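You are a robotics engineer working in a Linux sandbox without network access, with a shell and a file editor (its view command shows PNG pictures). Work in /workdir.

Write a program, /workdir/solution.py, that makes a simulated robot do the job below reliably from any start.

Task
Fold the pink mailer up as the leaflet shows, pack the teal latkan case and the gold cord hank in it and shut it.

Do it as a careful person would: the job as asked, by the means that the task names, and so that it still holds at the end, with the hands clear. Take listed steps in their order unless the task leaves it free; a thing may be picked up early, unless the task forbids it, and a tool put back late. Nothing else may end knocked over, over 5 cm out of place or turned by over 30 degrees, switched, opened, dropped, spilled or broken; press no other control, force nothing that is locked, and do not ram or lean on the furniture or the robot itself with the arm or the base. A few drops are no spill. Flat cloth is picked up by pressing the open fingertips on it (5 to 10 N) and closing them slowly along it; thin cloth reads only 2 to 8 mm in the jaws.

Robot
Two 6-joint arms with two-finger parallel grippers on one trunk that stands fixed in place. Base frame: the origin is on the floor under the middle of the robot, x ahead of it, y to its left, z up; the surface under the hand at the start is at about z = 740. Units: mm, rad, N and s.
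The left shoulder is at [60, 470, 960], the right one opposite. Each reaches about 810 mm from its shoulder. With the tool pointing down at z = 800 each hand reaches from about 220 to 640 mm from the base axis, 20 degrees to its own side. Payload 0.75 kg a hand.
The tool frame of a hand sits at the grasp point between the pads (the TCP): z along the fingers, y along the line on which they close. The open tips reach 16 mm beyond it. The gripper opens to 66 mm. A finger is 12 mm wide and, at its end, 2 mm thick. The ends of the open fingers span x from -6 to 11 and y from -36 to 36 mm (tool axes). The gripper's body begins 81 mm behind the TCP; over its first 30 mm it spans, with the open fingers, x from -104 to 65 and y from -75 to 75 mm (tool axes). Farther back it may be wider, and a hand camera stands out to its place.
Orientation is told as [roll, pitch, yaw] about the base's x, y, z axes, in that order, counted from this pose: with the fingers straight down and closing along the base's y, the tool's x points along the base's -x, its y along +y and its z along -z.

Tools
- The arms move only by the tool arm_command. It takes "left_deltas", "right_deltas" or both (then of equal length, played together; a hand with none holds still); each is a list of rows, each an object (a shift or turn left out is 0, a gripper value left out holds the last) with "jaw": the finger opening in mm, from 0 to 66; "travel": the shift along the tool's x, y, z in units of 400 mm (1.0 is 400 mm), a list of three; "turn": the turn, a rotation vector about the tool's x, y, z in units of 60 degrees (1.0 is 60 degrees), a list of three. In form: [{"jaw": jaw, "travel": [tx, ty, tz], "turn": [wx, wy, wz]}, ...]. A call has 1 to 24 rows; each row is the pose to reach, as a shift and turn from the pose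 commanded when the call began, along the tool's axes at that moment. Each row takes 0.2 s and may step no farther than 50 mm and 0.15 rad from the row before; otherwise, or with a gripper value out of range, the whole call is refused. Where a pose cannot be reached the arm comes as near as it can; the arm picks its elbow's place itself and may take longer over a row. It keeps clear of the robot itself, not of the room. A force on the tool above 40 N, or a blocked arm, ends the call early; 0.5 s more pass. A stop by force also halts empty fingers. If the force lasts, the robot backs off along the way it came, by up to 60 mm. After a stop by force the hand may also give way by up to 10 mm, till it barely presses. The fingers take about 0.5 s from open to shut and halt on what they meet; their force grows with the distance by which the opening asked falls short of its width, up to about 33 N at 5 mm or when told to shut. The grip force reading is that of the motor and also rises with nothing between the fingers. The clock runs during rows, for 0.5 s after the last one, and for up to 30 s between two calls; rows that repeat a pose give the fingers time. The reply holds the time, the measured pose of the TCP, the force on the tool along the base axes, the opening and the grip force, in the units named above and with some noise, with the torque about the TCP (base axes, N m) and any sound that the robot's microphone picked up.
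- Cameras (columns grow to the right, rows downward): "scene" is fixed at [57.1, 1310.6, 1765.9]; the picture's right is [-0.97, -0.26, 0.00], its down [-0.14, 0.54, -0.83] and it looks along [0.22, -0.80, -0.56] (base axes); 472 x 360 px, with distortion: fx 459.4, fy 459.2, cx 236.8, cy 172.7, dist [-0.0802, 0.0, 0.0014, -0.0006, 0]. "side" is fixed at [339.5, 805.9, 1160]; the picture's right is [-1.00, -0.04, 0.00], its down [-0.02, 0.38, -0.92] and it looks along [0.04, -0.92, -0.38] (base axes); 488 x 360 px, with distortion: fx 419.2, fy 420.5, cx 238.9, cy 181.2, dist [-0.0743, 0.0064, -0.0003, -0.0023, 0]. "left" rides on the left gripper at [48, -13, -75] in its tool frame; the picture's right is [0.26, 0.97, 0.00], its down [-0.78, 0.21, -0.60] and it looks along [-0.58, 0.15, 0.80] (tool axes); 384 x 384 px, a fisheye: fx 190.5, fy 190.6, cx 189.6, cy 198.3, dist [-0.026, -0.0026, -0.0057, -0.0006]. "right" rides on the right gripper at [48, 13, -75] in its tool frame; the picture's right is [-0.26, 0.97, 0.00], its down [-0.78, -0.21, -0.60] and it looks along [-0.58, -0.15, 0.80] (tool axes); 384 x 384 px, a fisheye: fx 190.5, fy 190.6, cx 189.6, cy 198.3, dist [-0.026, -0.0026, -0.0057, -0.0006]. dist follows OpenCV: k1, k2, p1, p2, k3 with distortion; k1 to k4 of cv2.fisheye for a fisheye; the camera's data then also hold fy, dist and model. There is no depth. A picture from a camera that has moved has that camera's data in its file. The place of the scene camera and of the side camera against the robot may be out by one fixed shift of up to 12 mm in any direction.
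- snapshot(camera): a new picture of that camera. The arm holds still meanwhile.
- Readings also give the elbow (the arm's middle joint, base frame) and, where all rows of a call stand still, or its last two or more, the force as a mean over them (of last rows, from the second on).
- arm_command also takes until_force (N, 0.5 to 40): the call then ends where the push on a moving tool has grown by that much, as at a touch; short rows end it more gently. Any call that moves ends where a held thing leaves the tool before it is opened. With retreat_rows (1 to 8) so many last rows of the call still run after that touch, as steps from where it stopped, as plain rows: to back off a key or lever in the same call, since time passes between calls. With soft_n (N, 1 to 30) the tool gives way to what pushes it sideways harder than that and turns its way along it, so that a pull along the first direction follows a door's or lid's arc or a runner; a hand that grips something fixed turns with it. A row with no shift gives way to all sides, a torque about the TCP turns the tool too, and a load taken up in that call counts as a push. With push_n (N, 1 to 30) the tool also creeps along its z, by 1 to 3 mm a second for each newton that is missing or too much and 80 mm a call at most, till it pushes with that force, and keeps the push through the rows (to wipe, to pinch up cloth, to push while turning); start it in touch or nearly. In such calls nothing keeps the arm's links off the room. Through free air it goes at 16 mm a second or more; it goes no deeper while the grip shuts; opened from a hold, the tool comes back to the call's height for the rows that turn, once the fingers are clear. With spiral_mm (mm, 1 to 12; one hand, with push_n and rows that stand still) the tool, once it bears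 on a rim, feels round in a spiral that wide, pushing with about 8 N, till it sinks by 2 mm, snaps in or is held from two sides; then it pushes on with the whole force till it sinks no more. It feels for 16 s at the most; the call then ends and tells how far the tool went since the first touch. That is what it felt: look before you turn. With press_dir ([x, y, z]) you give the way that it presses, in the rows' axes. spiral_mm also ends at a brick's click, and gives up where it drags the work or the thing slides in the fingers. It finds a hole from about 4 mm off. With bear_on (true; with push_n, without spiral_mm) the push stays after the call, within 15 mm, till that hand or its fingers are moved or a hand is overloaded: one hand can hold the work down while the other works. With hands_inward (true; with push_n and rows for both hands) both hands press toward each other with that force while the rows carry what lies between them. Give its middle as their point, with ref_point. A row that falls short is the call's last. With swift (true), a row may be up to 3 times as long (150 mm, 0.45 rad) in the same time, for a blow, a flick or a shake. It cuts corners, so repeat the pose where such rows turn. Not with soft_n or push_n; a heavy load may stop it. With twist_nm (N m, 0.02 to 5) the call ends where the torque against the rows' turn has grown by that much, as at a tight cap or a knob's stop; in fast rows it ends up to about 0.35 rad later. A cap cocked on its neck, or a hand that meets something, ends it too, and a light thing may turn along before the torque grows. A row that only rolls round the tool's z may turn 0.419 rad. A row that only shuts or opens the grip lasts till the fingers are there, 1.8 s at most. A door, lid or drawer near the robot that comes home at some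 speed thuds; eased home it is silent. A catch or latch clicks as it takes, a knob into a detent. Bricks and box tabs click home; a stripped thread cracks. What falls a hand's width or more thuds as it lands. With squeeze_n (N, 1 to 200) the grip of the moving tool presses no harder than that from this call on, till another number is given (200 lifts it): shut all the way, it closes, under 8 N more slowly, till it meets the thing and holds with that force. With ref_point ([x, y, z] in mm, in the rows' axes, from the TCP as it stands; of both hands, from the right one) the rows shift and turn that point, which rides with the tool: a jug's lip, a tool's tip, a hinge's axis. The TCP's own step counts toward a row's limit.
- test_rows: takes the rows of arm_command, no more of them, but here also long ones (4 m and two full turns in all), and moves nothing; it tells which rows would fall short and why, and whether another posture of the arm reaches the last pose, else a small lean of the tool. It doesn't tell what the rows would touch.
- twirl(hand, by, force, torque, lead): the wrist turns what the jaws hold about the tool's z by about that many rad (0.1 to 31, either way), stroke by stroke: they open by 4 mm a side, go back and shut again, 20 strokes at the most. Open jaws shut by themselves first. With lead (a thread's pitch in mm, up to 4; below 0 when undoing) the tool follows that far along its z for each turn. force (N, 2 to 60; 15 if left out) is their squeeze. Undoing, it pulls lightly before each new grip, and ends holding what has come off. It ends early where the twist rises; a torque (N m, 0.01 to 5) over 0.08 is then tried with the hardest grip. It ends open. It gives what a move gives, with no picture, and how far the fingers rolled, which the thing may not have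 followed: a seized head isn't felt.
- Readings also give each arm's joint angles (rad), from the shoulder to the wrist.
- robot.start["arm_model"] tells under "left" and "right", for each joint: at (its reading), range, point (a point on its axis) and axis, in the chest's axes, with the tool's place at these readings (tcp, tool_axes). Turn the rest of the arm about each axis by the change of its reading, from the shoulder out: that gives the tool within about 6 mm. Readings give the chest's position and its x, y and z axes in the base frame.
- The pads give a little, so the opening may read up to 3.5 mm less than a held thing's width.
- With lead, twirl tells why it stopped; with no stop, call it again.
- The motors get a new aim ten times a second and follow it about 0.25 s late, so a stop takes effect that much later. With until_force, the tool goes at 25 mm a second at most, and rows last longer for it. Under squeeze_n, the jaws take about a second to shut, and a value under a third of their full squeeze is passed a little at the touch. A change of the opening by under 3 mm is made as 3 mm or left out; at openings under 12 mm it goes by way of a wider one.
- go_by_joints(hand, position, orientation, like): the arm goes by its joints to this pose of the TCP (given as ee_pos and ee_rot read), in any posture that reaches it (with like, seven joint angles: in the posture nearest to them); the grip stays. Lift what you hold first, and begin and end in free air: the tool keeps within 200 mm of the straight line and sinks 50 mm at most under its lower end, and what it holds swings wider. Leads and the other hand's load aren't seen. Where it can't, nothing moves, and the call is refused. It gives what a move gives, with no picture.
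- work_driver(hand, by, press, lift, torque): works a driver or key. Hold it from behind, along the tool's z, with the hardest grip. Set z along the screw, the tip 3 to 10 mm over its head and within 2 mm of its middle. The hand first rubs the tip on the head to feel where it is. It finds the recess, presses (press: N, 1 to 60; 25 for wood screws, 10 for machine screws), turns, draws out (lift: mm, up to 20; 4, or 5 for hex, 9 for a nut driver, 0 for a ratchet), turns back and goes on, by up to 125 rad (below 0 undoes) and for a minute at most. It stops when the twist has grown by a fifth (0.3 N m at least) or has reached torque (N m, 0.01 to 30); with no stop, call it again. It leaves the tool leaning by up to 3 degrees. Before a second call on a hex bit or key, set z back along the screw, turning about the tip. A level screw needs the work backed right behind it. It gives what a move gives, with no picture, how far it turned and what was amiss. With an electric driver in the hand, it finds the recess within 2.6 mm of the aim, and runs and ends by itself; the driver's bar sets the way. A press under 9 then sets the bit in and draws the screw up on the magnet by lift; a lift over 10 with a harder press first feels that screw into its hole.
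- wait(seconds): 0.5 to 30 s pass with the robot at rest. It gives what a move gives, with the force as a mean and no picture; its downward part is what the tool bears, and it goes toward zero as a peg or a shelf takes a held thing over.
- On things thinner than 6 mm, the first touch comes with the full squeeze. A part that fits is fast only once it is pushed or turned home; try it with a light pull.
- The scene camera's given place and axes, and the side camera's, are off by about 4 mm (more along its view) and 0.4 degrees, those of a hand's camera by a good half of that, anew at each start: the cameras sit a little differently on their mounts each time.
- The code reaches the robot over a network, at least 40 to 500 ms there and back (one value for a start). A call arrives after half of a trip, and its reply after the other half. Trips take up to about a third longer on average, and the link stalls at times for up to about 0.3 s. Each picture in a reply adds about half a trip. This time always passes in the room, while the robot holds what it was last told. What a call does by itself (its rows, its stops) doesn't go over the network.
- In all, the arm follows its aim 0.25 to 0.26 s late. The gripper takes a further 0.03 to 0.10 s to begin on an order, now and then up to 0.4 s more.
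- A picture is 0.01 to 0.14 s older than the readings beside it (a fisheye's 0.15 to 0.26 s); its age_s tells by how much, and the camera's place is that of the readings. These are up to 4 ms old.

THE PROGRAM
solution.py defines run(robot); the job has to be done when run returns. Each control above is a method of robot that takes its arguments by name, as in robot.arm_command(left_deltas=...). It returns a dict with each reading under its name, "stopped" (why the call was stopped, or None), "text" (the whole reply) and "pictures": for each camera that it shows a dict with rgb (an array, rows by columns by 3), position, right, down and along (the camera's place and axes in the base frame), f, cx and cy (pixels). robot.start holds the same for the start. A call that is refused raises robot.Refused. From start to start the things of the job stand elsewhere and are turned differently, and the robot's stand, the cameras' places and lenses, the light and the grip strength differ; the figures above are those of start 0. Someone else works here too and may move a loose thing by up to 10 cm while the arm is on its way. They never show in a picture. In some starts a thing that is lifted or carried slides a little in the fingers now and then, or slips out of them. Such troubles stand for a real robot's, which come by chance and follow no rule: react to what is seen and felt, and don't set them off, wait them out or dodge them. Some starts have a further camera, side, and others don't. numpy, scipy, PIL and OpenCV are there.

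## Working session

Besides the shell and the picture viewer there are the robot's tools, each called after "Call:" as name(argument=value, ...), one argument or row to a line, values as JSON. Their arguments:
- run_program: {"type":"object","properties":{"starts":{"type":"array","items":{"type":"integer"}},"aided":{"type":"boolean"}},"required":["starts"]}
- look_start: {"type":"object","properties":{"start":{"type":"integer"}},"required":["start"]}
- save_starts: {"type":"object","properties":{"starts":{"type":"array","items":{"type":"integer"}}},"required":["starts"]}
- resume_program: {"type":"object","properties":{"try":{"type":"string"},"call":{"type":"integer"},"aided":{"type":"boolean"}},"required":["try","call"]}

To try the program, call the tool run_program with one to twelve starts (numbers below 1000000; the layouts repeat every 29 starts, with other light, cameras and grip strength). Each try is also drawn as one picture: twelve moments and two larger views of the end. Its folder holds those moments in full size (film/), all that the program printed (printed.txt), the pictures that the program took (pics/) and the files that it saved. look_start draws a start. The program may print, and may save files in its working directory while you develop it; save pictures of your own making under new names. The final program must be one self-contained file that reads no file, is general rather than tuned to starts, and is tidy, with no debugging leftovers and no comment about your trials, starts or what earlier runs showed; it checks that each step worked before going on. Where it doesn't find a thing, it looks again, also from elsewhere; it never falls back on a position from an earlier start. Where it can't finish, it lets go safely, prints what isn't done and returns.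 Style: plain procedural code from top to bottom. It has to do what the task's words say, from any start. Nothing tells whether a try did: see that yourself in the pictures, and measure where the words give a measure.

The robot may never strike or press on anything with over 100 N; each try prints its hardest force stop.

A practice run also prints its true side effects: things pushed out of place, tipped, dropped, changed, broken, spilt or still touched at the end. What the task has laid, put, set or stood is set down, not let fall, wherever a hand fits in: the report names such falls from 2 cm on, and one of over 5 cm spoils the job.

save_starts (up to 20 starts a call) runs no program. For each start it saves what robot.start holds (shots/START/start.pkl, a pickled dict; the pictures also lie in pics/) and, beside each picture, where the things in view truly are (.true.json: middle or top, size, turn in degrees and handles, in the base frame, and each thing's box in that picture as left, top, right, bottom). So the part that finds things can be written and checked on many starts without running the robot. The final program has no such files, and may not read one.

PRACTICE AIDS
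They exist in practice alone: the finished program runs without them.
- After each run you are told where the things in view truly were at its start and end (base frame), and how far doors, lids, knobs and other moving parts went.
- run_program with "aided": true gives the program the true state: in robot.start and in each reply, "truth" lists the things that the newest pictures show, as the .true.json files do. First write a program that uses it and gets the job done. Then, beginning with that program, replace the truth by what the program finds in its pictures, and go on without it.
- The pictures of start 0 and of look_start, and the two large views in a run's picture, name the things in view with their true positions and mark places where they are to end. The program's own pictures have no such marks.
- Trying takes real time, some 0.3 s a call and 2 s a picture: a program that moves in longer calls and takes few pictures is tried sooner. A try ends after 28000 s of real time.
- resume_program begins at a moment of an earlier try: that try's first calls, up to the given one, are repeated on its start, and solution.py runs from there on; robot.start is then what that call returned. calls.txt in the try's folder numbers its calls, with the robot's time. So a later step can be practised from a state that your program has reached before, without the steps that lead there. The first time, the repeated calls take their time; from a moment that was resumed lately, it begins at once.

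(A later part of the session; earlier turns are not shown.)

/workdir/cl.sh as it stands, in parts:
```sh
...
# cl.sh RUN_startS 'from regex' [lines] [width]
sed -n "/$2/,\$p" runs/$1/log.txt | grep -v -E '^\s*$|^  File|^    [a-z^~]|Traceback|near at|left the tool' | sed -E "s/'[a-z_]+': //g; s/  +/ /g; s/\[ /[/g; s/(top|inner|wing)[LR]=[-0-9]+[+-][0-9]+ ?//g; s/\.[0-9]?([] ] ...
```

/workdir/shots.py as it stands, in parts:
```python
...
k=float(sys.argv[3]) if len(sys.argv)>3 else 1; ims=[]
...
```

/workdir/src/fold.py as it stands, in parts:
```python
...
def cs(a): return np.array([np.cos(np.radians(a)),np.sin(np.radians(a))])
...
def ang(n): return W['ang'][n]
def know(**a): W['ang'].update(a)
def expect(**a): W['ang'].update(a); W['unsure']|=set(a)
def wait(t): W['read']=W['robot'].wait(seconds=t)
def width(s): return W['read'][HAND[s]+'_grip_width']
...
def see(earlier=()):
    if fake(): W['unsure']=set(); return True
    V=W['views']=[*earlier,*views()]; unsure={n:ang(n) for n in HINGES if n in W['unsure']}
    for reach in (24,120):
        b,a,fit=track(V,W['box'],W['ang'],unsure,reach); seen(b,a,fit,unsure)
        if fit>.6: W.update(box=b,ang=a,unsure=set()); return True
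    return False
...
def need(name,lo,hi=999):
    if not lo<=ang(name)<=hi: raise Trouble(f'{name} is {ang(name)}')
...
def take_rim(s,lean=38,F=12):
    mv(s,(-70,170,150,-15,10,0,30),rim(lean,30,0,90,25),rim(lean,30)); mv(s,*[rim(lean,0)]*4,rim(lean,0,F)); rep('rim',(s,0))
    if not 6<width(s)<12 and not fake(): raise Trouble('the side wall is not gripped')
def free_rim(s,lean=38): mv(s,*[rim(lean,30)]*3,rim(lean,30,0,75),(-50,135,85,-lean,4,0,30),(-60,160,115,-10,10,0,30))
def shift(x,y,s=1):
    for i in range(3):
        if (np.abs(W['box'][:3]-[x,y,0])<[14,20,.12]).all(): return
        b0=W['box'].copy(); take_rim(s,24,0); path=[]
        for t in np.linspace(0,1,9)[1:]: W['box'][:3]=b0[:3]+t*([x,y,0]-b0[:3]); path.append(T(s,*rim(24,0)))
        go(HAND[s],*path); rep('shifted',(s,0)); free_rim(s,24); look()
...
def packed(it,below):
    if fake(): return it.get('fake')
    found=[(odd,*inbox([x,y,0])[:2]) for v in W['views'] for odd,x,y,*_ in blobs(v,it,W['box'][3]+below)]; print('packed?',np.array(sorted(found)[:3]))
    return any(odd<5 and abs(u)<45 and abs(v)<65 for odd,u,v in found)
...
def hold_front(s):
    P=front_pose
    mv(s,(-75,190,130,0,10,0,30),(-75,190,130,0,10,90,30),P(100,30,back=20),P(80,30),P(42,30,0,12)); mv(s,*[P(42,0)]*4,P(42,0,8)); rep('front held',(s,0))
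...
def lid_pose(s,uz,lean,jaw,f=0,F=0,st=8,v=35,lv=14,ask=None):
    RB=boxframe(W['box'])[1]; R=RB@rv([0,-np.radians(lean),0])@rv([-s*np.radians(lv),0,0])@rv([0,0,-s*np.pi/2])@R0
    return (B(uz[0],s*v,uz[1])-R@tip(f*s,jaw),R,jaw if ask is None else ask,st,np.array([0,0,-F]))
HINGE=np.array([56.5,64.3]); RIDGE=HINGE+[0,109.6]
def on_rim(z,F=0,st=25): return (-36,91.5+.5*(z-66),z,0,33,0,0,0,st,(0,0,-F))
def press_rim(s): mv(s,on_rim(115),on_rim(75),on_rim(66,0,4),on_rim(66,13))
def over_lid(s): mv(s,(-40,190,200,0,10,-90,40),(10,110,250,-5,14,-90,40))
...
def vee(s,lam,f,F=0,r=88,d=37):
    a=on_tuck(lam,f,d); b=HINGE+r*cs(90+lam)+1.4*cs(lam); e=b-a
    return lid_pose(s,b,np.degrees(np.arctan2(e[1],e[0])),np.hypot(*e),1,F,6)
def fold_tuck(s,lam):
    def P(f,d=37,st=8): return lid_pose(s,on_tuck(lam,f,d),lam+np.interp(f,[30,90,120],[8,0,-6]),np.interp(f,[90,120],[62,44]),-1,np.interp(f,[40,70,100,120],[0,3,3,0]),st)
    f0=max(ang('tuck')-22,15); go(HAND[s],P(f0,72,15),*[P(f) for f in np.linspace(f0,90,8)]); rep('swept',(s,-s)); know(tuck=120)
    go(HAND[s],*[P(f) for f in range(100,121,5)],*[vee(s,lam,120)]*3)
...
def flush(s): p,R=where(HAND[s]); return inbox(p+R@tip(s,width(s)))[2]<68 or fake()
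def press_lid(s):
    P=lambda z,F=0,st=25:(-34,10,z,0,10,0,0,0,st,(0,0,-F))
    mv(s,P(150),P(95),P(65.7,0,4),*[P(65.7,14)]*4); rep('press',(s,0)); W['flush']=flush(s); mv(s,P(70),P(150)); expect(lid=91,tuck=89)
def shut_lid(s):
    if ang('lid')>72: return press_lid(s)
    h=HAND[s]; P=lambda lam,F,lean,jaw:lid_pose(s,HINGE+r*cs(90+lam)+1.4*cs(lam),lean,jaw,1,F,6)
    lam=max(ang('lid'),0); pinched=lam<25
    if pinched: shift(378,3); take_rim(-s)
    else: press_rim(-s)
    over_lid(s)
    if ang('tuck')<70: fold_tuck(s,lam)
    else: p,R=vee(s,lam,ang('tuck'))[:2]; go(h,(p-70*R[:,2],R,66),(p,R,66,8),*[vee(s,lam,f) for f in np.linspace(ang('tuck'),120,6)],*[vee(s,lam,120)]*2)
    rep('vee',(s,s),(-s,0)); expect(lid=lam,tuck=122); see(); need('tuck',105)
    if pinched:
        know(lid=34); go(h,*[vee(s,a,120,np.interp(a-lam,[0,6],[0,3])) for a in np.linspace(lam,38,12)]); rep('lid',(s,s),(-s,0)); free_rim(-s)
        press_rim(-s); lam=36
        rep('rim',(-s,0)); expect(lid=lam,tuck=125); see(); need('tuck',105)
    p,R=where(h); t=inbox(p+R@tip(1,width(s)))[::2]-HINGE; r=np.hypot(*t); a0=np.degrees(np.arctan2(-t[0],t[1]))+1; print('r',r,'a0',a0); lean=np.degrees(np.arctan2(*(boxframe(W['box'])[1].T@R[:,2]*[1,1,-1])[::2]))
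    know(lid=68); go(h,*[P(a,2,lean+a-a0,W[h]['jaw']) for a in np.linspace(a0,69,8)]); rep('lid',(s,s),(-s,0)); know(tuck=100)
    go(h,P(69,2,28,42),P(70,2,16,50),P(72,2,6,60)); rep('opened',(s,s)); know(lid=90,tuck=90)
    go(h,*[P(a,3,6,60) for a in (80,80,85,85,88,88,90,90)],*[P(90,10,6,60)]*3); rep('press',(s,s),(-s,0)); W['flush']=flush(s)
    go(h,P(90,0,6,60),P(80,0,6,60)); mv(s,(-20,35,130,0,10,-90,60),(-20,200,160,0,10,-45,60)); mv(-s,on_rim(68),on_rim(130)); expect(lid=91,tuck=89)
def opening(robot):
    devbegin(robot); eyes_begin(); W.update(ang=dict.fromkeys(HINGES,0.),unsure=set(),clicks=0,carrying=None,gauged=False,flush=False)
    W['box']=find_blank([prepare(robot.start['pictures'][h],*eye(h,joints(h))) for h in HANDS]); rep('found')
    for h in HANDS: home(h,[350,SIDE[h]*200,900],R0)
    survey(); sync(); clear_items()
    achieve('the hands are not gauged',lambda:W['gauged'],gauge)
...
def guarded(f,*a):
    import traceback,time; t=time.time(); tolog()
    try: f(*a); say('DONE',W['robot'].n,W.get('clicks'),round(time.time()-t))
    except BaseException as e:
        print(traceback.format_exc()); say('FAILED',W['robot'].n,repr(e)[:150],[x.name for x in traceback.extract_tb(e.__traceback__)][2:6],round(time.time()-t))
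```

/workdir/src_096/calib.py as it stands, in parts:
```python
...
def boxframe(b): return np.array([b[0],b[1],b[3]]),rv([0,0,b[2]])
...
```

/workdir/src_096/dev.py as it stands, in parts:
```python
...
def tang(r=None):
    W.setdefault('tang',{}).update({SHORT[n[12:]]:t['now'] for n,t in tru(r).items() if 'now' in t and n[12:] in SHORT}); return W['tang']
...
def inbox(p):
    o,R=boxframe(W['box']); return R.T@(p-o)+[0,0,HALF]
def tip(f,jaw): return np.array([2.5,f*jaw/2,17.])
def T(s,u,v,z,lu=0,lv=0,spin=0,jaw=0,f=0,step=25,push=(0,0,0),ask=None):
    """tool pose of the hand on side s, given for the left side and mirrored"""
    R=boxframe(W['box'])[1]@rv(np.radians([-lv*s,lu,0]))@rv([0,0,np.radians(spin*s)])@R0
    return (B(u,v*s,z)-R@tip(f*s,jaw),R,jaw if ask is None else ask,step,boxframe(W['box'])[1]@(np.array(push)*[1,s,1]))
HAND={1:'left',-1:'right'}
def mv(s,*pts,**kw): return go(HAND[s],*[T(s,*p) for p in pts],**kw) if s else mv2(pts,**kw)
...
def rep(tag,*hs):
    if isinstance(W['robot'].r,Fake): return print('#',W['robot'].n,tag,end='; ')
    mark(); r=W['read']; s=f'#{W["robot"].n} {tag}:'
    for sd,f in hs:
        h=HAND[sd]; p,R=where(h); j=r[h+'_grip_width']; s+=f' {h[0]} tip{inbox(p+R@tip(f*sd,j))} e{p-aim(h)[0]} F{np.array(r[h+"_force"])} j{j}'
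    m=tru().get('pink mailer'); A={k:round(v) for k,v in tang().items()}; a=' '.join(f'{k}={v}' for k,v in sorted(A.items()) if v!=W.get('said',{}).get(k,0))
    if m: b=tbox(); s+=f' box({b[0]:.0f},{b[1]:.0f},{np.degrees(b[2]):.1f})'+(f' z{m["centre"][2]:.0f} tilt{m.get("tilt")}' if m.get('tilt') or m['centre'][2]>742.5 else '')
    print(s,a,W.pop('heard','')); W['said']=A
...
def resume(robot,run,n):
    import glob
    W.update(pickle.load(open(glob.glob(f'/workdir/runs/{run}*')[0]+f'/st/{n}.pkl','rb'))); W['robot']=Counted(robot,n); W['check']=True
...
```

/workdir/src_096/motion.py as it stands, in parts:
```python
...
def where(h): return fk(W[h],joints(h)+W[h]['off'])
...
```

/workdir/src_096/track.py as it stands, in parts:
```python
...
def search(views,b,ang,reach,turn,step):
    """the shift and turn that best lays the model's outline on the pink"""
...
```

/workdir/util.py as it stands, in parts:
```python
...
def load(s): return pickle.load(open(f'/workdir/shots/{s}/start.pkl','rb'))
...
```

View /workdir/runs/097_start3/film.png

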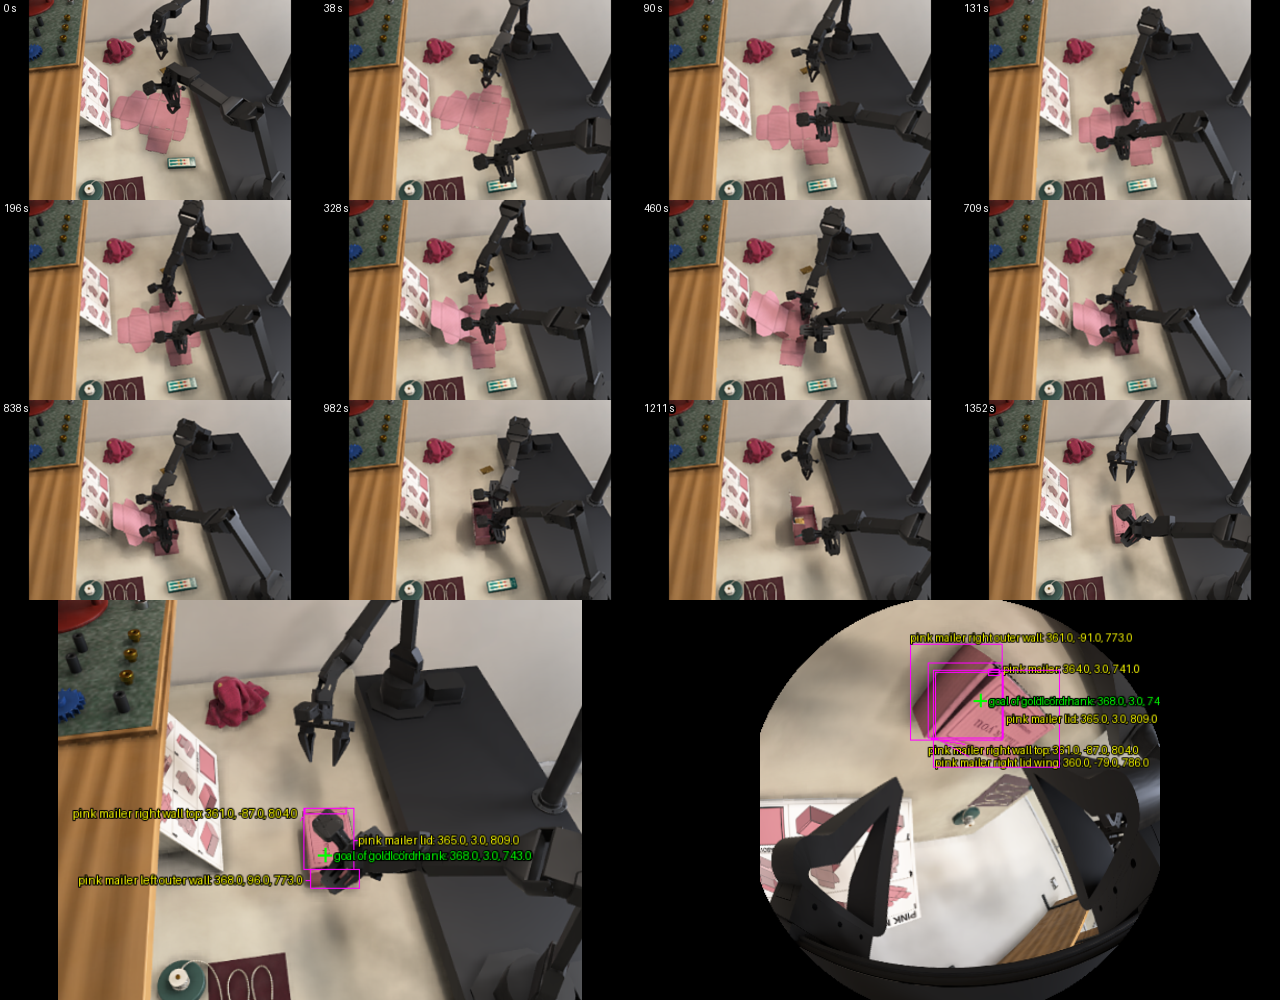

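```bash
cd /workdir && cat shots.py | head -30; python3 - <<'EOF'
import pickle,glob,sys
sys.path.insert(0,'src')
for run in ('097_start3','097_start15'):
    ns=sorted(int(f.split('/')[-1][:-4]) for f in glob.glob(f'runs/{run}/shots/*.pkl'))[-4:]
    for n in ns:
        d=pickle.load(open(f'runs/{run}/shots/{n}.pkl','rb')); T=d['truth']
        print(run,n,d['name'],{k[12:]:(v.get('now'),v['centre'][2]) for k,v in T.items() if any(w in k for w in ('lid','tuck'))})
    n=max(int(f.split('/')[-1][:-4]) for f in glob.glob(f'runs/{run}/st/*.pkl'))
    for m in range(n-14,n+1):
        d=pickle.load(open(f'runs/{run}/st/{m}.pkl','rb')); t=d['read'].get('truth'); t=t['things'] if isinstance(t,dict) else t
        print(m,d['read']['t'],{x['name'][12:]:x.get('now') for x in t if any(w in x['name'] for w in ('r lid','tuck'))},end=' | ')
    print()
EOF
```

```text
import sys,glob,pickle
from util import *
run=glob.glob(f'/workdir/runs/{sys.argv[1]}*')[0]; fs=sorted(glob.glob(run+'/shots/*.pkl'),key=lambda f:int(os.path.basename(f)[:-4]))
if len(sys.argv)<3: print(' '.join(os.path.basename(f)[:-4]+':'+(lambda d:d['name'][0]+':'+d.get('tag','').split('/')[0])(pickle.load(open(f,'rb'))) for f in fs)); sys.exit()
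k=float(sys.argv[3]) if len(sys.argv)>3 else 1; ims=[]
for n in sys.argv[2].split(','):
    d=pickle.load(open(f'{run}/shots/{n}.pkl','rb')); im=up(d['cam']['rgb'],k); cv2.putText(im,n+d['name'][0],(3,14),0,.5,(255,255,0),1); ims.append(im)
n=min(len(ims),int(1600/(384*k))); ims+=[ims[0]*0]*(-len(ims)%n)
save('/workdir/v/m.png',np.vstack([np.hstack(ims[i:i+n]) for i in range(0,len(ims),n)]))
097_start3 676 left {'left lid wing': (90.6, 786.0), 'right lid wing': (91.1, 786.0)}
097_start3 677 right {'left lid wing': (90.6, 786.0), 'right lid wing': (91.1, 786.0)}
097_start3 680 left {'left lid wing': (90.6, 786.0), 'right lid wing': (91.1, 786.0)}
097_start3 681 right {'left lid wing': (90.6, 786.0), 'right lid wing': (91.1, 786.0)}
668 1325.7 {'tuck flap': 133.3, 'lid': 67.9} | 669 1328.7 {'tuck flap': 102.3, 'lid': 72.6} | 670 1332.1 {'tuck flap': 88.1, 'lid': 91.5} | 671 1333.7 {'tuck flap': 94.7, 'lid': 84.5} | 672 1336.5 {'lid': 84.4, 'tuck flap': 94.7} | 673 1338.3 {'lid': 84.4, 'tuck flap': 94.8} | 674 1340.7 {} | 675 1341.7 {} | 676 1341.7 {} | 677 1341.7 {} | 678 1344.3 {} | 679 1345.3 {} | 680 1345.3 {} | 681 1345.3 {} | 682 1352.0 {} | 
097_start15 499 left {'left lid wing': (90.0, 779.0), 'right lid wing': (93.2, 779.0)}
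097_start15 500 right {'left lid wing': (90.0, 779.0), 'right lid wing': (93.2, 779.0)}
097_start15 503 left {'left lid wing': (90.0, 779.0), 'right lid wing': (93.2, 779.0)}
097_start15 504 right {'left lid wing': (90.0, 779.0), 'right lid wing': (93.2, 779.0)}
491 1104.5 {'tuck flap': 124.8, 'lid': 68.2} | 492 1107.5 {'tuck flap': 103.6, 'lid': 69.5} | 493 1111.0 {'tuck flap': 88.4, 'lid': 91.2} | 494 1112.7 {'lid': 91.2, 'tuck flap': 88.4} | 495 1115.7 {'tuck flap': 88.4, 'lid': 91.2} | 496 1117.6 {'lid': 91.2, 'tuck flap': 88.4} | 497 1120.1 {} | 498 1121.3 {} | 499 1121.3 {} | 500 1121.3 {} | 501 1124.5 {} | 502 1125.7 {} | 503 1125.7 {} | 504 1125.7 {} | 505 1132.9 {} | 
```

```bash
cd /workdir && python3 shots.py 097_start16 467,468,474,475 2 && python3 - <<'EOF'
import pickle,sys
sys.path.insert(0,'src')
for run,r in (('097_start16',range(464,473)),('097_start3',range(657,665))):
  for m in r:
    d=pickle.load(open(f'runs/{run}/st/{m}.pkl','rb')); t=d['read'].get('truth'); t=t['things'] if isinstance(t,dict) else t
    print(m,d['read']['t'],{x['name'][12:]:x.get('now') for x in t if any(w in x['name'] for w in ('r lid','tuck','wing','back wall'))},d['read']['left_force'],d['read']['left_moment'],d['read']['left_grip_width'],d['read']['left_finger_force'])
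EOF
```

```text
464 985.3 {'tuck flap': 97.2, 'lid': 2.9, 'left lid wing': 90.1, 'right lid wing': 93.1, 'back wall': 89.5} [-5.4, 7.1, 3.4] [0.0, 0.05, -0.05] 61.8 0.7
465 987.5 {'tuck flap': 123.8, 'lid': 3.2, 'left lid wing': 90.1, 'right lid wing': 93.1, 'back wall': 89.4} [-1.6, 0.5, 4.1] [-0.08, 0.03, 0.0] 34.2 0.7
466 988.5 {'tuck flap': 123.3, 'lid': 3.3, 'left lid wing': 90.1, 'right lid wing': 93.1, 'back wall': 89.5} [-0.5, 0.7, 4.4] [-0.05, 0.02, 0.01] 34.2 0.9
467 988.5 {'tuck flap': 123.3, 'lid': 3.3, 'left lid wing': 90.1, 'right lid wing': 93.1, 'back wall': 89.5} [-0.5, 0.7, 4.4] [-0.05, 0.02, 0.01] 34.2 0.9
468 988.5 {'tuck flap': 123.3, 'lid': 3.3, 'left lid wing': 90.1, 'right lid wing': 93.1, 'back wall': 89.5} [-0.5, 0.7, 4.4] [-0.05, 0.02, 0.01] 34.2 0.9
469 994.5 {'tuck flap': 147.9, 'left lid wing': 99.2, 'lid': 12.0, 'right lid wing': 93.1, 'back wall': 90.7} [11.1, -0.2, 10.7] [-0.15, 0.32, 0.23] 35.8 10.6
470 996.2 {'tuck flap': 151.4, 'lid': 11.7, 'left lid wing': 99.4, 'right lid wing': 93.1, 'back wall': 90.9} [0.4, -1.8, 0.9] [0.15, 0.14, 0.06] 33.8 2.4
471 999.5 {'tuck flap': 150.9, 'lid': 12.2, 'left lid wing': 99.7, 'right lid wing': 93.1, 'back wall': 91.2} [2.0, 1.3, 4.0] [-0.12, 0.07, -0.03] 34.0 2.4
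472 1002.7 {'tuck flap': 151.2, 'right lid wing': 93.1, 'lid': 12.6, 'left lid wing': 99.7, 'back wall': 91.2} [0.9, 0.1, 4.3] [-0.08, 0.07, 0.0] 33.8 2.2
657 1303.6 {'tuck flap': 100.8, 'lid': 2.1, 'right lid wing': 90.9, 'left lid wing': 90.6, 'back wall': 89.4} [-5.8, 6.8, 3.6] [0.06, 0.09, -0.07] 61.9 1.0
658 1305.8 {'tuck flap': 125.7, 'lid': 2.7, 'left lid wing': 90.6, 'right lid wing': 90.9, 'back wall': 89.4} [1.1, -0.4, 4.9] [-0.02, 0.0, 0.03] 35.0 0.6
659 1306.9 {'tuck flap': 125.8, 'lid': 2.9, 'left lid wing': 90.6, 'right lid wing': 90.9, 'back wall': 89.4} [0.8, -1.0, 5.4] [-0.01, 0.01, 0.0] 35.0 0.1
660 1306.9 {'tuck flap': 125.8, 'lid': 2.9, 'left lid wing': 90.6, 'right lid wing': 90.9, 'back wall': 89.4} [0.8, -1.0, 5.4] [-0.01, 0.01, 0.0] 35.0 0.1
661 1306.9 {'tuck flap': 125.8, 'lid': 2.9, 'left lid wing': 90.6, 'right lid wing': 90.9, 'back wall': 89.4} [0.8, -1.0, 5.4] [-0.01, 0.01, 0.0] 35.0 0.1
662 1313.0 {'tuck flap': 134.2, 'right lid wing': 91.4, 'lid': 31.2, 'left lid wing': 90.6} [7.7, -6.6, 3.6] [0.05, 0.03, 0.08] 33.9 4.8
663 1316.8 {'tuck flap': 133.5, 'lid': 34.2, 'left lid wing': 90.6, 'right lid wing': 91.1} [1.8, -3.5, 1.6] [0.03, 0.05, 0.01] 33.0 1.7
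664 1320.0 {'right lid wing': 91.1, 'tuck flap': 133.4, 'lid': 34.2, 'left lid wing': 90.6} [2.7, -3.9, -0.2] [0.06, 0.04, 0.04] 33.0 1.7
```

View /workdir/v/m.png

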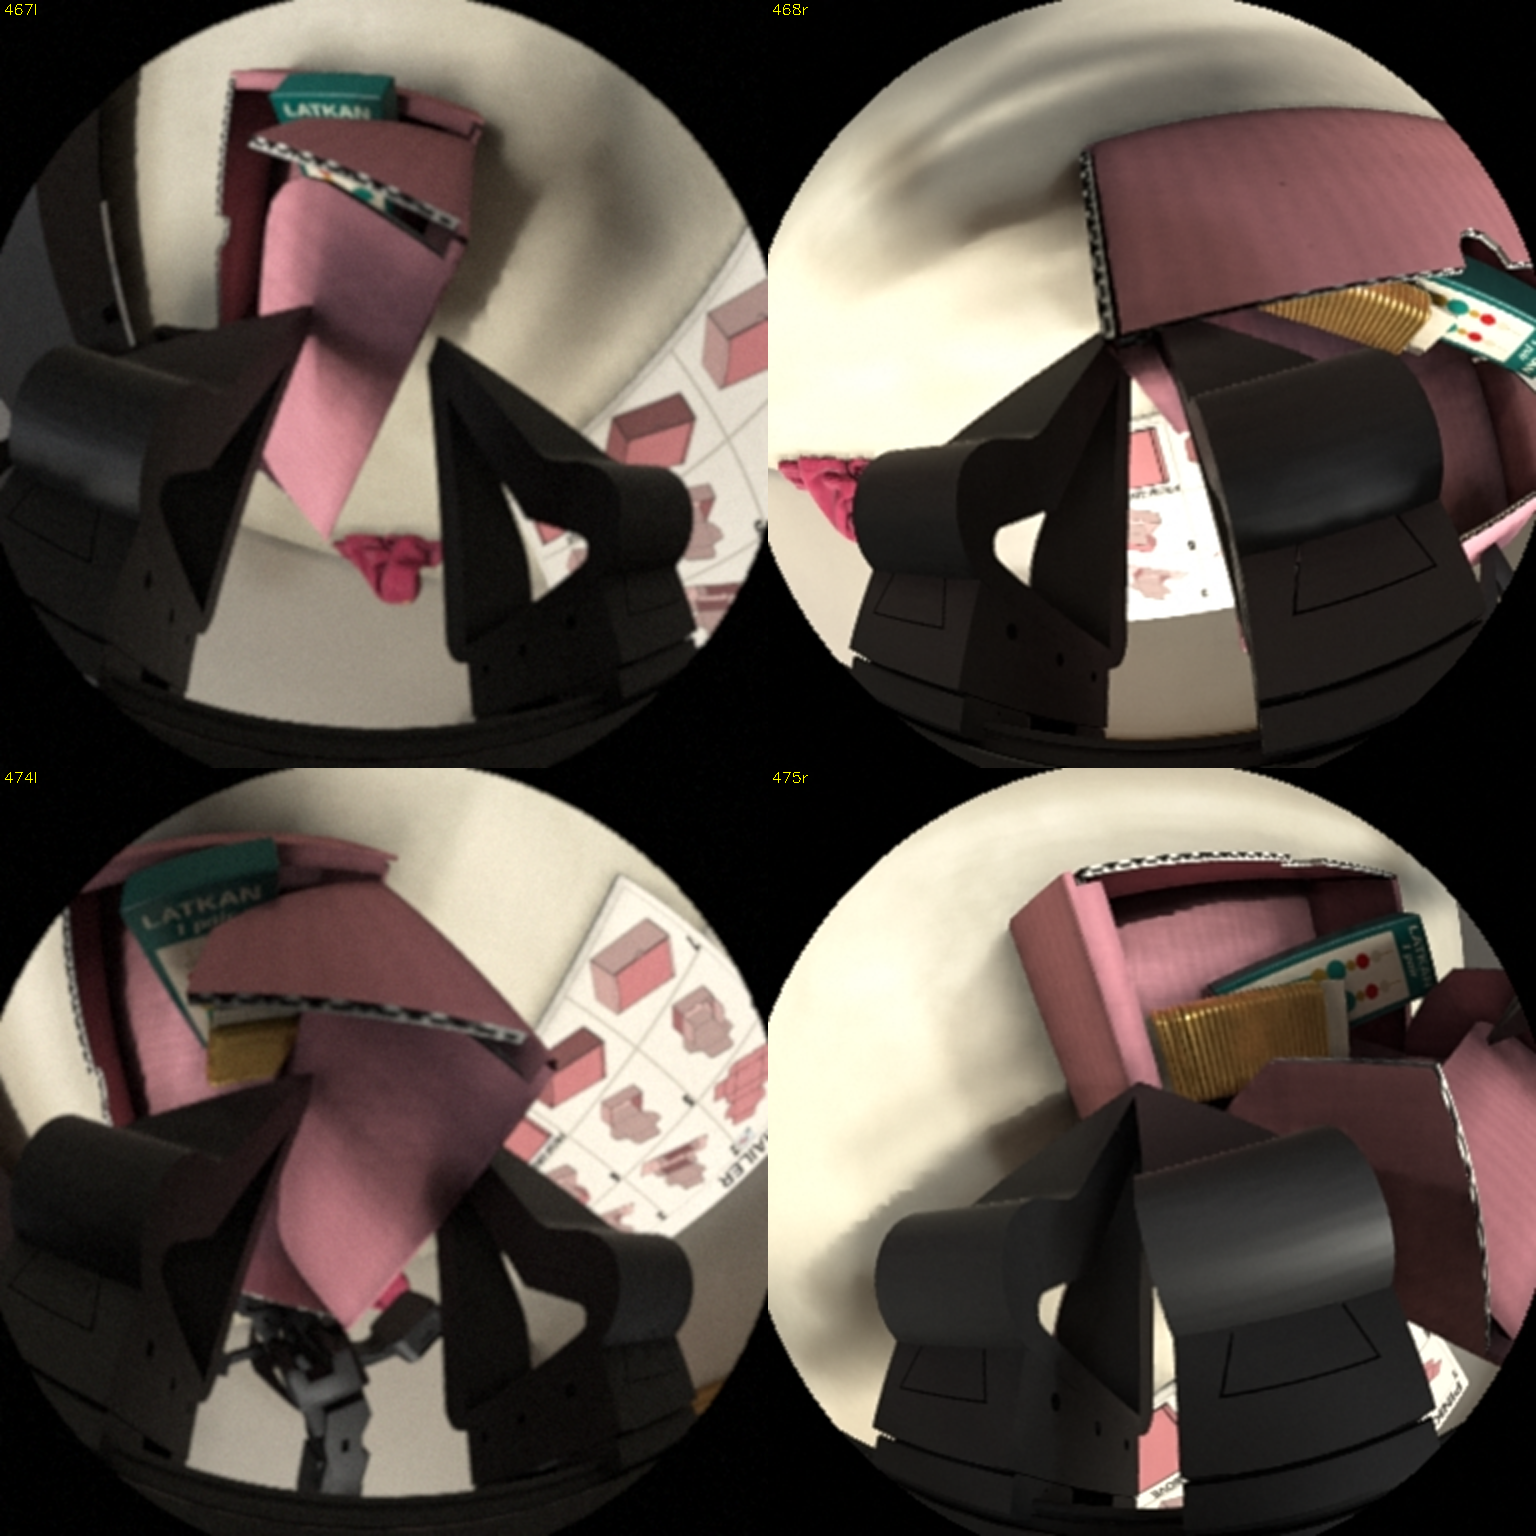

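```bash
cd /workdir && cat > tr.py <<'EOF'
"""tr.py RUN_startS from to name,name : true hinge angles per call (changes only)"""
import pickle,sys,glob
sys.path.insert(0,'/workdir/src'); from dev import SHORT
def trace(run,a,b,names):
    last={}; out=[]
    for m in range(a,b):
        try: d=pickle.load(open(f'/workdir/runs/{run}/st/{m}.pkl','rb'))
        except FileNotFoundError: continue
        t=d['read'].get('truth') or []; t=t['things'] if isinstance(t,dict) else t; v={SHORT.get(x['name'][12:]):x.get('now') for x in t}
        c={k:v[k] for k in names if v.get(k) is not None and abs(v[k]-last.get(k,-99))>.8}; last.update(c)
        if c: out.append(f'#{m} '+' '.join(f'{k}={x:.1f}' for k,x in c.items()))
    return '; '.join(out)
if __name__=='__main__': print(trace(sys.argv[1],int(sys.argv[2]),int(sys.argv[3]),sys.argv[4].split(',')))
EOF
python3 - <<'EOF'
import re,sys
sys.path.insert(0,'/workdir'); from tr import trace
for s in (9,10,14,16,17,19):
    L=open(f'/workdir/runs/097_start{s}/log.txt').read(); L=L[L.index('STAGE the flap'):]; n=int(re.search(r'#(\d+)',L)[1])
    print(s,[(m[0],m[1]) for m in re.findall(r'#(\d+) (bent|swept|vee|lid|opened|press):',L)]); print('  ',trace(f'097_start{s}',n-2,n+70,['wingL','wingR']))
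EOF
python3 tr.py 097_start10 330 530 topR,innerR; grep -E "stroke|toggle" runs/097_start10/log.txt | cut -c1-170
```

```text
9 [('472', 'bent'), ('488', 'swept'), ('489', 'vee'), ('493', 'lid'), ('499', 'lid'), ('500', 'opened'), ('501', 'press')]
   #466 wingL=87.7 wingR=93.6
10 [('480', 'bent'), ('504', 'swept'), ('505', 'vee'), ('509', 'lid'), ('515', 'lid'), ('516', 'opened'), ('517', 'press')]
   #474 wingL=87.5 wingR=91.8; #515 wingL=88.6
14 [('468', 'bent'), ('484', 'swept'), ('485', 'vee'), ('489', 'lid'), ('496', 'lid'), ('497', 'opened'), ('498', 'press')]
   #454 wingL=89.3 wingR=91.4
16 [('440', 'bent'), ('464', 'swept'), ('465', 'vee'), ('469', 'lid'), ('476', 'lid'), ('477', 'opened'), ('478', 'press')]
   #434 wingL=86.8 wingR=93.3; #440 wingL=88.6; #464 wingL=90.1; #469 wingL=99.2; #476 wingL=105.6; #477 wingL=91.7
17 [('456', 'bent'), ('472', 'swept'), ('473', 'vee'), ('477', 'lid'), ('484', 'lid'), ('485', 'opened'), ('486', 'press')]
   #442 wingL=88.3 wingR=93.2
19 [('458', 'bent'), ('474', 'swept'), ('475', 'vee'), ('479', 'lid'), ('487', 'lid'), ('488', 'opened'), ('489', 'press')]
   #452 wingL=88.3 wingR=92.9
#330 topR=20.3 innerR=56.7; #362 topR=29.8 innerR=53.1; #363 topR=15.5 innerR=24.1; #364 innerR=22.7; #365 topR=33.9 innerR=39.1; #370 topR=44.0 innerR=56.5; #371 topR=34.5 innerR=51.7; #372 topR=50.3 innerR=63.6; #373 topR=65.0 innerR=84.9; #374 topR=71.2 innerR=82.3; #375 topR=69.8 innerR=105.9; #377 topR=67.1 innerR=112.9; #379 topR=70.1 innerR=109.9; #380 topR=76.5 innerR=103.8; #382 topR=79.8 innerR=100.5; #383 topR=78.2; #476 innerR=102.2; #510 topR=77.2
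#340 toggle: l tip[-19.7  88.3  24.2] e[ 0.  -3.1  0.6] F[ 2.  -8.2  2. ] j8.8 box(376,-9,-5.0) bearL=90 bearR=80 fearL=90 innerL=108 outerL=90 topL=72 
#343 stroke: l tip[-21.6  90.3  27.4] e[-1.8 -3.6  0.5] F[-4.8  8.4  8.6] j8.6 box(375,-6,-5.0) z745 tilt2 bearR=79 innerL=99 outerR=2 topL=82  [342: heard: click, click]
#377 toggle: r tip[-18.9 -90.4  23.3] e[ 1.1  3.4 -0.6] F[4.1 9.1 0.3] j8.6 box(372,1,-5.0) innerR=113 outerR=90 topL=87 topR=67 
#380 stroke: r tip[-22.4 -94.6  24.7] e[-2.3 -0.2 -2.2] F[-2.7 -6.7  5.3] j8.8 box(370,-3,-5.0) z743 tilt1 innerL=93 innerR=104 topL=88 topR=76 
#382 stroke: r tip[-22.  -95.7  24.1] e[-2.  -1.2 -2.9] F[-3.  -7.7  4.2] j8.9 box(369,-4,-5.0) z742 tilt1 innerL=92 innerR=100 topR=80  [382: heard: click, click]
```

```bash
cd /workdir && for s in 16 4 15; do echo == $s; sed -n '/STAGE the teal latkan case is not packed/,/STAGE a wing/p' runs/097_start$s/log.txt | grep -v -E '^\s*$|near at' | sed -E "s/'(name|size|box|handles|kind)': (\[[^]]*\]|'[^']*'),? ?//g; s/'//g; s/  +/ /g; s/\.[0-9]?([] ])/\1/g" | cut -c1-200 | grep -v "^ \[" ; done
```

```text
== 16
STAGE the teal latkan case is not packed 0
blob [[ 0 361 318 90 46 126 ]]
blob [[ 0 363 318 90 47 128 ]]
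#357 gripped: l tip[-39 314 5 ] e[-2 1 -3 ] F[ 0 -0 5] j44 box(365,3,-6.0) back=89 front=89 innerR=93 topR=87 
#360 above: l tip[-22 1 128] e[-2 1 -3] F[-2 6 -0] j44 box(365,3,-6.0) 
#361 down: l tip[24 -1 22] e[ 3 -2 -1] F[-0 -1 1] j44 box(370,2,-5.8) lid=-2 
{centre: [381.0, 55.0, 801], yaw: -5.0, tilt: 42, foot_top_z: [751.0, 851]}
#364 packed: box(366,3,-6.0) lid=-1 
 see#368 fit 1.02 [1 0 0] topL=94-11 innerL=86+7
packed? [[ 4 23 53]
packed? [[ 0 69 -311]
STAGE the gold cord hank is not packed 0
blob [[ 0 411 -372 73 43 75]]
blob [[ 0 412 -371 73 43 75]]
#377 gripped: r tip[ 77 -370 1] e[-2 -1 -3] F[-1 0 7] j45 box(366,3,-6.0) 
#380 above: r tip[-20 -2 144 ] e[-1 -2 -2] F[-2 -6 -0] j45 box(366,3,-6.0) 
#381 down: r tip[22 0 40] e[2 0 2] F[-3 -5 4] j45 box(370,11,-6.7) 
{centre: [386.0, 2.0, 787], yaw: -7.0, tilt: 28, foot_top_z: [756.0, 818]}
#384 packed: box(371,11,-7.0) 
 see#388 fit 0.88 [0 0 0] topL=94-11 innerL=86+7
packed? [[ 1 19 -3]
STAGE a wing is not folded 0
== 4
STAGE the teal latkan case is not packed 0
blob [[ 0 433 384 130 47 126]]
blob [[ 0 433 385 129 47 127]]
#386 gripped: l tip[ 36 375 7] e[-2 0 -0] F[ 0 -0 7 ] j44 box(372,12,-3.0) front=89 innerR=94 topR=85 
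#390 above: l tip[-20 1 132] e[-1 1 0] F[-2 5 -0] j44 box(372,12,-3.0) 
#391 down: l tip[21 1 22] e[ 1 0 -1] F[-3 5 1] j44 box(373,11,-3.1) z745 tilt3 lid=-1 
{centre: [398.0, 15.0, 762], yaw: -3.0, tilt: 20, foot_top_z: [746.0, 779]}
#394 packed: box(376,9,-1.0) 
 see#398 fit 0.82 [ 6 -0 0 ] topL=94-10 innerL=86+8
packed? [[ 0 21 10]
packed? [[ 0 -35 -311]
STAGE the gold cord hank is not packed 0
blob [[ 0 344 -317 90 44 75 ]]
blob [[ 0 343 -317 90 44 75 ]]
#407 gripped: r tip[ -30 -326 0] e[-3 1 -4] F[ 0 -0 1] j45 box(376,9,-1.0) 
#410 above: r tip[-21 -0 145] e[-2 -0 -1] F[-2 -6 -1] j45 box(376,9,-1.0) 
#411 down: r tip[32 6 61] e[12 5 22] F[-1 -5 14] j45 box(377,9,-0.9) z748 tilt7 lid=0 
{centre: [415.0, 14.0, 806], yaw: -3.0, tilt: 23, foot_top_z: [789.0, 824]}
#414 packed: box(377,9,-1.0) lid=-1 
 see#418 fit 0.95 [ 1 0 -0] topL=94-10 innerL=86+8
packed? [[ 0 28 5]
STAGE a wing is not folded 0
== 15
STAGE the teal latkan case is not packed 0
blob [[ 0 456 371 114 48 127]]
blob [[ 0 456 371 114 48 128]]
#373 gripped: l tip[ 97 364 5] e[-3 -0 -2] F[-2 0 4] j44 box(362,7,1.0) back=89 front=89 innerR=94 topR=85 
#376 above: l tip[-20 1 129 ] e[-1 1 -2] F[-1 6 -0] j44 box(362,7,1.0) 
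#377 down: l tip[21 0 22] e[ 1 0 -1] F[-3 5 1] j44 box(362,7,0.6) z743 tilt2 
{centre: [383.0, 7.0, 765], yaw: 1.0, tilt: 20, foot_top_z: [748.0, 782]}
#380 packed: box(363,7,1.0) lid=-1 
 see#384 fit 1.05 [ 1 -0 -0] topL=91-8 innerL=89+4
packed? [[ 0 21 2]
packed? [[ 0 0 -306 ]
STAGE the gold cord hank is not packed 0
blob [[ 0 372 -315 90 42 74 ]]
blob [[ 0 372 -315 90 43 74 ]]
#393 gripped: r tip[ 3 -321 3] e[-2 -0 -1] F[2 0 8] j45 box(363,7,1.0) 
#396 above: r tip[-20 0 145] e[-1 0 -1] F[-1 -6 -0] j45 box(363,7,1.0) 
#397 down: r tip[22 0 39] e[2 0 0] F[-1 -2 0] j45 box(363,6,0.6) z744 tilt2 
{centre: [385.0, 8.0, 783], yaw: 0.0, tilt: 20, foot_top_z: [767.0, 798]}
#400 packed: box(363,7,1.0) 
 see#404 fit 1.09 [ 1 0 -0] topL=91-8 innerL=89+4
packed? [[ 0 21 2]
STAGE a wing is not folded 0
```

```bash
cd /workdir
cat > ti2.py <<'EOF'
"""item pose in the hand along the carry"""
import re,sys,pickle,glob
sys.path.insert(0,'/workdir/src'); from dev import *
for d in sorted(sum((glob.glob(f'/workdir/runs/{r}*') for r in sys.argv[1:]),[])):
    L=open(d+'/log.txt').read()
    for name,h in (('teal latkan case','left'),('gold cord hank','right')):
        m=re.search(f'STAGE the {name} is not packed.*?#(\\d+) gripped.*?#(\\d+) down',L,re.S)
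        if not m: continue
        out=[]
        for n in range(int(m[1]),int(m[2])+1):
            S=pickle.load(open(f'{d}/st/{n}.pkl','rb')); W.update(S); t=tru().get(name)
            if t: p,R=where(h); out.append(f"{(R.T@(np.array(t['centre'])-p)).round().astype(int)}t{t.get('tilt',0)}j{S['read'][h+'_grip_width']:.0f}".replace('  ',' '))
            else: out.append('-')
        print(d.split('/')[-1],name[5:9],*out)
EOF
python3 ti2.py 097 096 | sed -E 's/\[ +/[/g; s/  +/ /g'; sed -n 357,364p runs/097_start16/calls.txt | cut -c1-200; python3 shots.py 097_start16 367,368,387,388 1
```

```text
096_start11 latk [-3 6 12]t0j45 [-3 6 12]t0j45 [1 6 13]t11j45 [1 5 12]t20j45 [1 5 14]t21j45
096_start11 cord [-3 -2 11]t0j45 [-3 -2 11]t0j45 [2 -4 11]t10j45 [2 -6 13]t20j45 [2 -6 12]t20j45
096_start12 latk [1 1 14]t0j45 [1 2 13]t0j45 [2 1 13]t10j45 [2 1 13]t20j45 [3 1 13]t20j45
096_start12 cord [7 0 10]t0j46 [8 0 10]t0j46 [2 5 10]t11j46 [2 4 11]t21j46 [3 3 12]t21j46
096_start13 latk [3 1 12]t0j45 [3 1 12]t1j45 [4 0 13]t11j45 [4 2 14]t21j45 [5 2 14]t20j45
096_start13 cord [-2 0 10]t0j45 [-3 0 10]t0j45 [-2 -2 10]t5j45 [2 -2 10]t10j45 [2 -4 9]t20j45 [2 -3 11]t20j45
096_start2 latk [4 1 15]t0j45 [4 2 15]t0j45 [6 -1 16]t10j45 [6 0 15]t20j45 [5 0 15]t20j45
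096_start2 cord [0 -1 12]t0j46 [1 0 13]t0j46 [1 0 12]t10j46 [0 0 8]t20j46 [0 0 9]t20j46
096_start8 latk [6 1 15]t0j45 [6 1 15]t0j45 [6 -2 14]t10j45 [7 -2 14]t20j45 [6 -2 13]t20j45
096_start8 cord [2 1 12]t0j45 [1 1 13]t0j45 [0 0 12]t10j45 [0 1 11]t20j45 [0 2 12]t20j45
096_start9 latk [1 1 14]t0j45 [-1 1 14]t0j45 [4 4 15]t10j45 [5 5 13]t19j45 [4 4 14]t20j45
096_start9 cord [5 0 13]t0j45 [5 0 14]t0j45 [5 0 15]t10j45 [4 0 15]t20j45 [4 -1 14]t20j45
097_start10 latk [-5 -1 13]t0j45 [-6 0 13]t1j45 [2 9 14]t10j45 [3 8 15]t19j45 [2 7 16]t20j45
097_start10 cord [4 -3 13]t0j45 [3 -3 13]t0j45 [5 -1 12]t10j45 [6 -4 14]t20j45 [7 -4 14]t20j45
097_start14 latk [4 -3 15]t0j45 [3 -3 15]t0j45 [4 -3 15]t10j45 [4 -3 15]t20j45 [3 -2 15]t20j45
097_start14 cord [1 0 11]t0j46 [1 -1 11]t0j46 [0 3 12]t11j46 [-1 2 12]t20j46 [0 1 13]t21j46
097_start15 latk [-2 1 13]t0j45 [0 1 14]t1j45 [3 2 15]t10j45 [3 2 15]t20j45 [3 2 15]t20j45
097_start15 cord [-1 0 13]t0j45 [-1 -1 13]t1j45 [1 -2 13]t10j45 [1 -2 15]t20j45 [1 -2 14]t20j45
097_start16 latk [67 0 14]t0j45 [67 0 14]t0j45 [69 2 15]t10j45 [69 1 14]t20j45 [57 -1 -24]t42j45
097_start16 cord [1 -2 12]t0j45 [0 -1 11]t0j45 [1 0 12]t10j45 [2 0 11]t20j45 [3 2 10]t28j45
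097_start17 latk [8 5 13]t0j45 [7 5 13]t0j45 [5 -4 13]t10j45 [5 0 14]t19j45 [6 1 14]t20j45
097_start17 cord [0 0 12]t0j45 [0 0 13]t0j45 [1 -2 13]t10j45 [1 -3 13]t19j45 [1 -2 13]t19j45
097_start18 latk [-9 -59 13]t0j0 [-8 -61 117]t0j66 [91 -37 178]t0j66 [93 -36 179]t0j66 [93 -36 179]t0j66 [28 2 117]t0j66 [27 3 116]t0j66 [27 3 116]t0j66 [-3 3 15]t0j66 [-4 5 13]t0j45 [-3 6 14]t0j45 [0 6 14]t10j45 [1 6 15]t20j45 [0 6 15]t20j45
097_start18 cord [0 -4 10]t0j45 [1 -5 11]t0j45 [2 0 10]t10j45 [1 -4 10]t19j45 [2 -4 11]t20j45
097_start19 latk [1 6 10]t0j45 [1 6 11]t0j45 [7 2 10]t9j45 [9 6 10]t19j45 [7 5 10]t19j45
097_start19 cord [-4 3 13]t0j45 [-4 3 13]t0j45 [0 -6 14]t10j45 [1 -3 14]t20j45 [0 -4 15]t20j45
097_start3 latk [1 1 13]t0j45 [1 2 13]t1j45 [4 1 13]t10j45 [4 3 14]t19j45 [5 4 14]t19j45
097_start3 cord [5 0 14]t0j45 [5 0 15]t1j45 [5 1 15]t10j45 [4 0 15]t20j45 [5 -1 15]t20j45
097_start4 latk [1 -2 15]t0j45 [0 -2 15]t0j45 [0 0 15]t5j45 [3 3 17]t10j45 [3 4 18]t20j45 [4 4 19]t20j45
097_start4 cord [-1 -3 9]t0j45 [-1 -3 10]t0j45 [4 -3 11]t11j45 [3 -6 15]t20j45 [4 -6 14]t23j45
097_start9 latk [-3 0 15]t0j45 [-3 1 16]t0j45 [4 7 16]t10j45 [3 7 16]t20j45 [3 5 16]t19j45
097_start9 cord [2 -2 13]t0j45 [3 -1 14]t0j45 [6 -2 15]t11j45 [6 -4 16]t20j45 [6 -5 15]t20j45
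357 712.1 s arm_command
358 713.5 s arm_command
359 718.4 s arm_command
360 720.7 s arm_command
361 724.0 s arm_command
362 725.2 s arm_command
363 728.6 s arm_command
364 732.0 s arm_command
```

View /workdir/v/m.png

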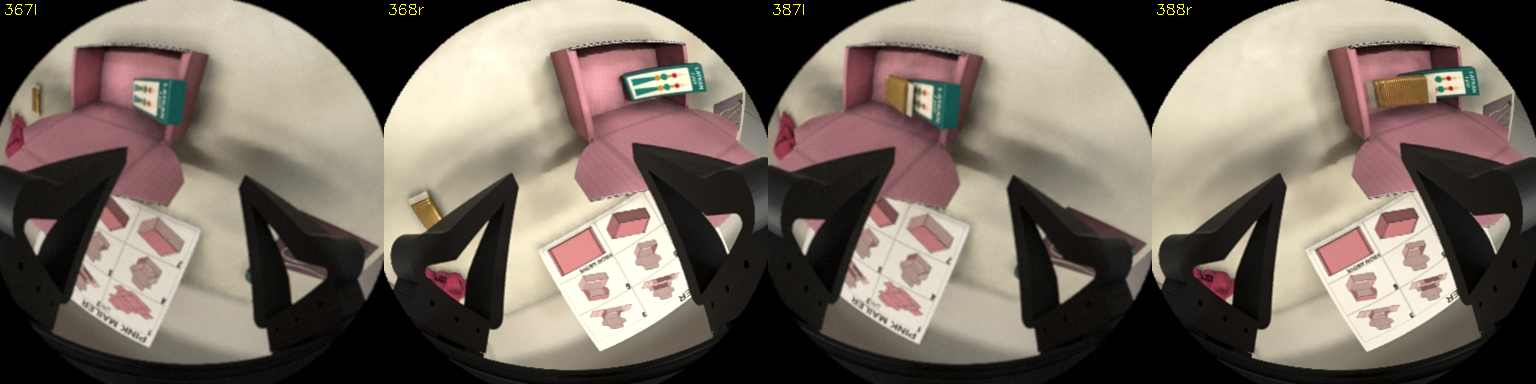

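```bash
cd /workdir
cp -r src src_097 && python3 - <<'EOF'
s=open('src/fold.py').read()
a=s.index('def shut_lid(s):'); b=s.index('def opening')
s=s[:a]+'''def shut_lid(s):
    if ang('lid')>72: return press_lid(s)
    lam=max(ang('lid'),0); pinched=lam<25
    if pinched: shift(378,3); take_rim(-s)
    else: press_rim(-s)
    over_lid(s)
    if ang('tuck')<70: fold_tuck(s,lam)
    else: p,R=vee(s,lam,ang('tuck'))[:2]; go(HAND[s],(p-70*R[:,2],R,66),(p,R,66,8),*[vee(s,lam,f) for f in np.linspace(ang('tuck'),120,6)],*[vee(s,lam,120)]*2)
    rep('vee',(s,s),(-s,0)); expect(lid=lam,tuck=122); see(); need('tuck',105)
    if pinched: tip_lid(s,lam)
    lower_lid(s)
def tip_lid(s,lam,F=3):
    know(lid=34); go(HAND[s],*[vee(s,a,120,np.interp(a-lam,[0,6],[0,F])) for a in np.linspace(lam,38,12)]); rep('lid',(s,s),(-s,0)); free_rim(-s)
    press_rim(-s); rep('rim',(-s,0)); expect(lid=36,tuck=125); see(); need('tuck',105,140); need('lid',25)
def lower_lid(s):
    h=HAND[s]; P=lambda lam,F,lean,jaw:lid_pose(s,HINGE+r*cs(90+lam)+1.4*cs(lam),lean,jaw,1,F,6)
    p,R=where(h); t=inbox(p+R@tip(1,width(s)))[::2]-HINGE; r=np.hypot(*t); a0=np.degrees(np.arctan2(-t[0],t[1]))+1; print('r',r,'a0',a0); lean=np.degrees(np.arctan2(*(boxframe(W['box'])[1].T@R[:,2]*[1,1,-1])[::2]))
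    know(lid=68); go(h,*[P(a,2,lean+a-a0,W[h]['jaw']) for a in np.linspace(a0,69,8)]); rep('lid',(s,s),(-s,0)); know(tuck=100)
    go(h,P(69,2,28,42),P(70,2,16,50),P(72,2,6,60)); rep('opened',(s,s)); know(lid=90,tuck=90)
    go(h,*[P(a,3,6,60) for a in (80,80,85,85,88,88,90,90)],*[P(90,10,6,60)]*3); rep('press',(s,s),(-s,0)); W['flush']=flush(s)
    go(h,P(90,0,6,60),P(80,0,6,60)); mv(s,(-20,35,130,0,10,-90,60),(-20,200,160,0,10,-45,60)); mv(-s,on_rim(68),on_rim(130)); expect(lid=91,tuck=89)
'''+s[b:]
open('src/fold.py','w').write(s)
EOF
cat > solution.py <<'EOF'
import sys; sys.path.insert(0,'/workdir/src')
from fold import *
def fine(tag): t=tang(); print('   ',tag,{k:t[k] for k in ('lid','tuck','back','front')})
def exp(robot):
    resume(robot,'097_start3',661); see(); tip_lid(1,0); lower_lid(1); fine('as is'); mv(-1,(-20,200,175,-10,20,0,66))
    P=lambda z,F=0,st=25,u=-34:(u,10,z,0,10,0,0,0,st,(0,0,-F))
    mv(1,(-20,200,160,0,10,0,0),P(150))
    for F,dw,u in ((14,0,-34),(22,0,-44),(14,20,-34),(14,0,20)):
        mv(1,P(95,u=u),P(65.7,0,4,u),*[P(65.7,F,u=u)]*4); rep('press',(1,0)); fine(f'pressed {F} {dw} {u}')
        if dw: wait(dw)
        mv(1,P(64,0,2,u),P(70,0,1,u),P(80,0,2,u)); fine('off'); wait(10); fine('later')
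def run(robot): guarded(exp,robot)
EOF
```

```text
(no output)
```

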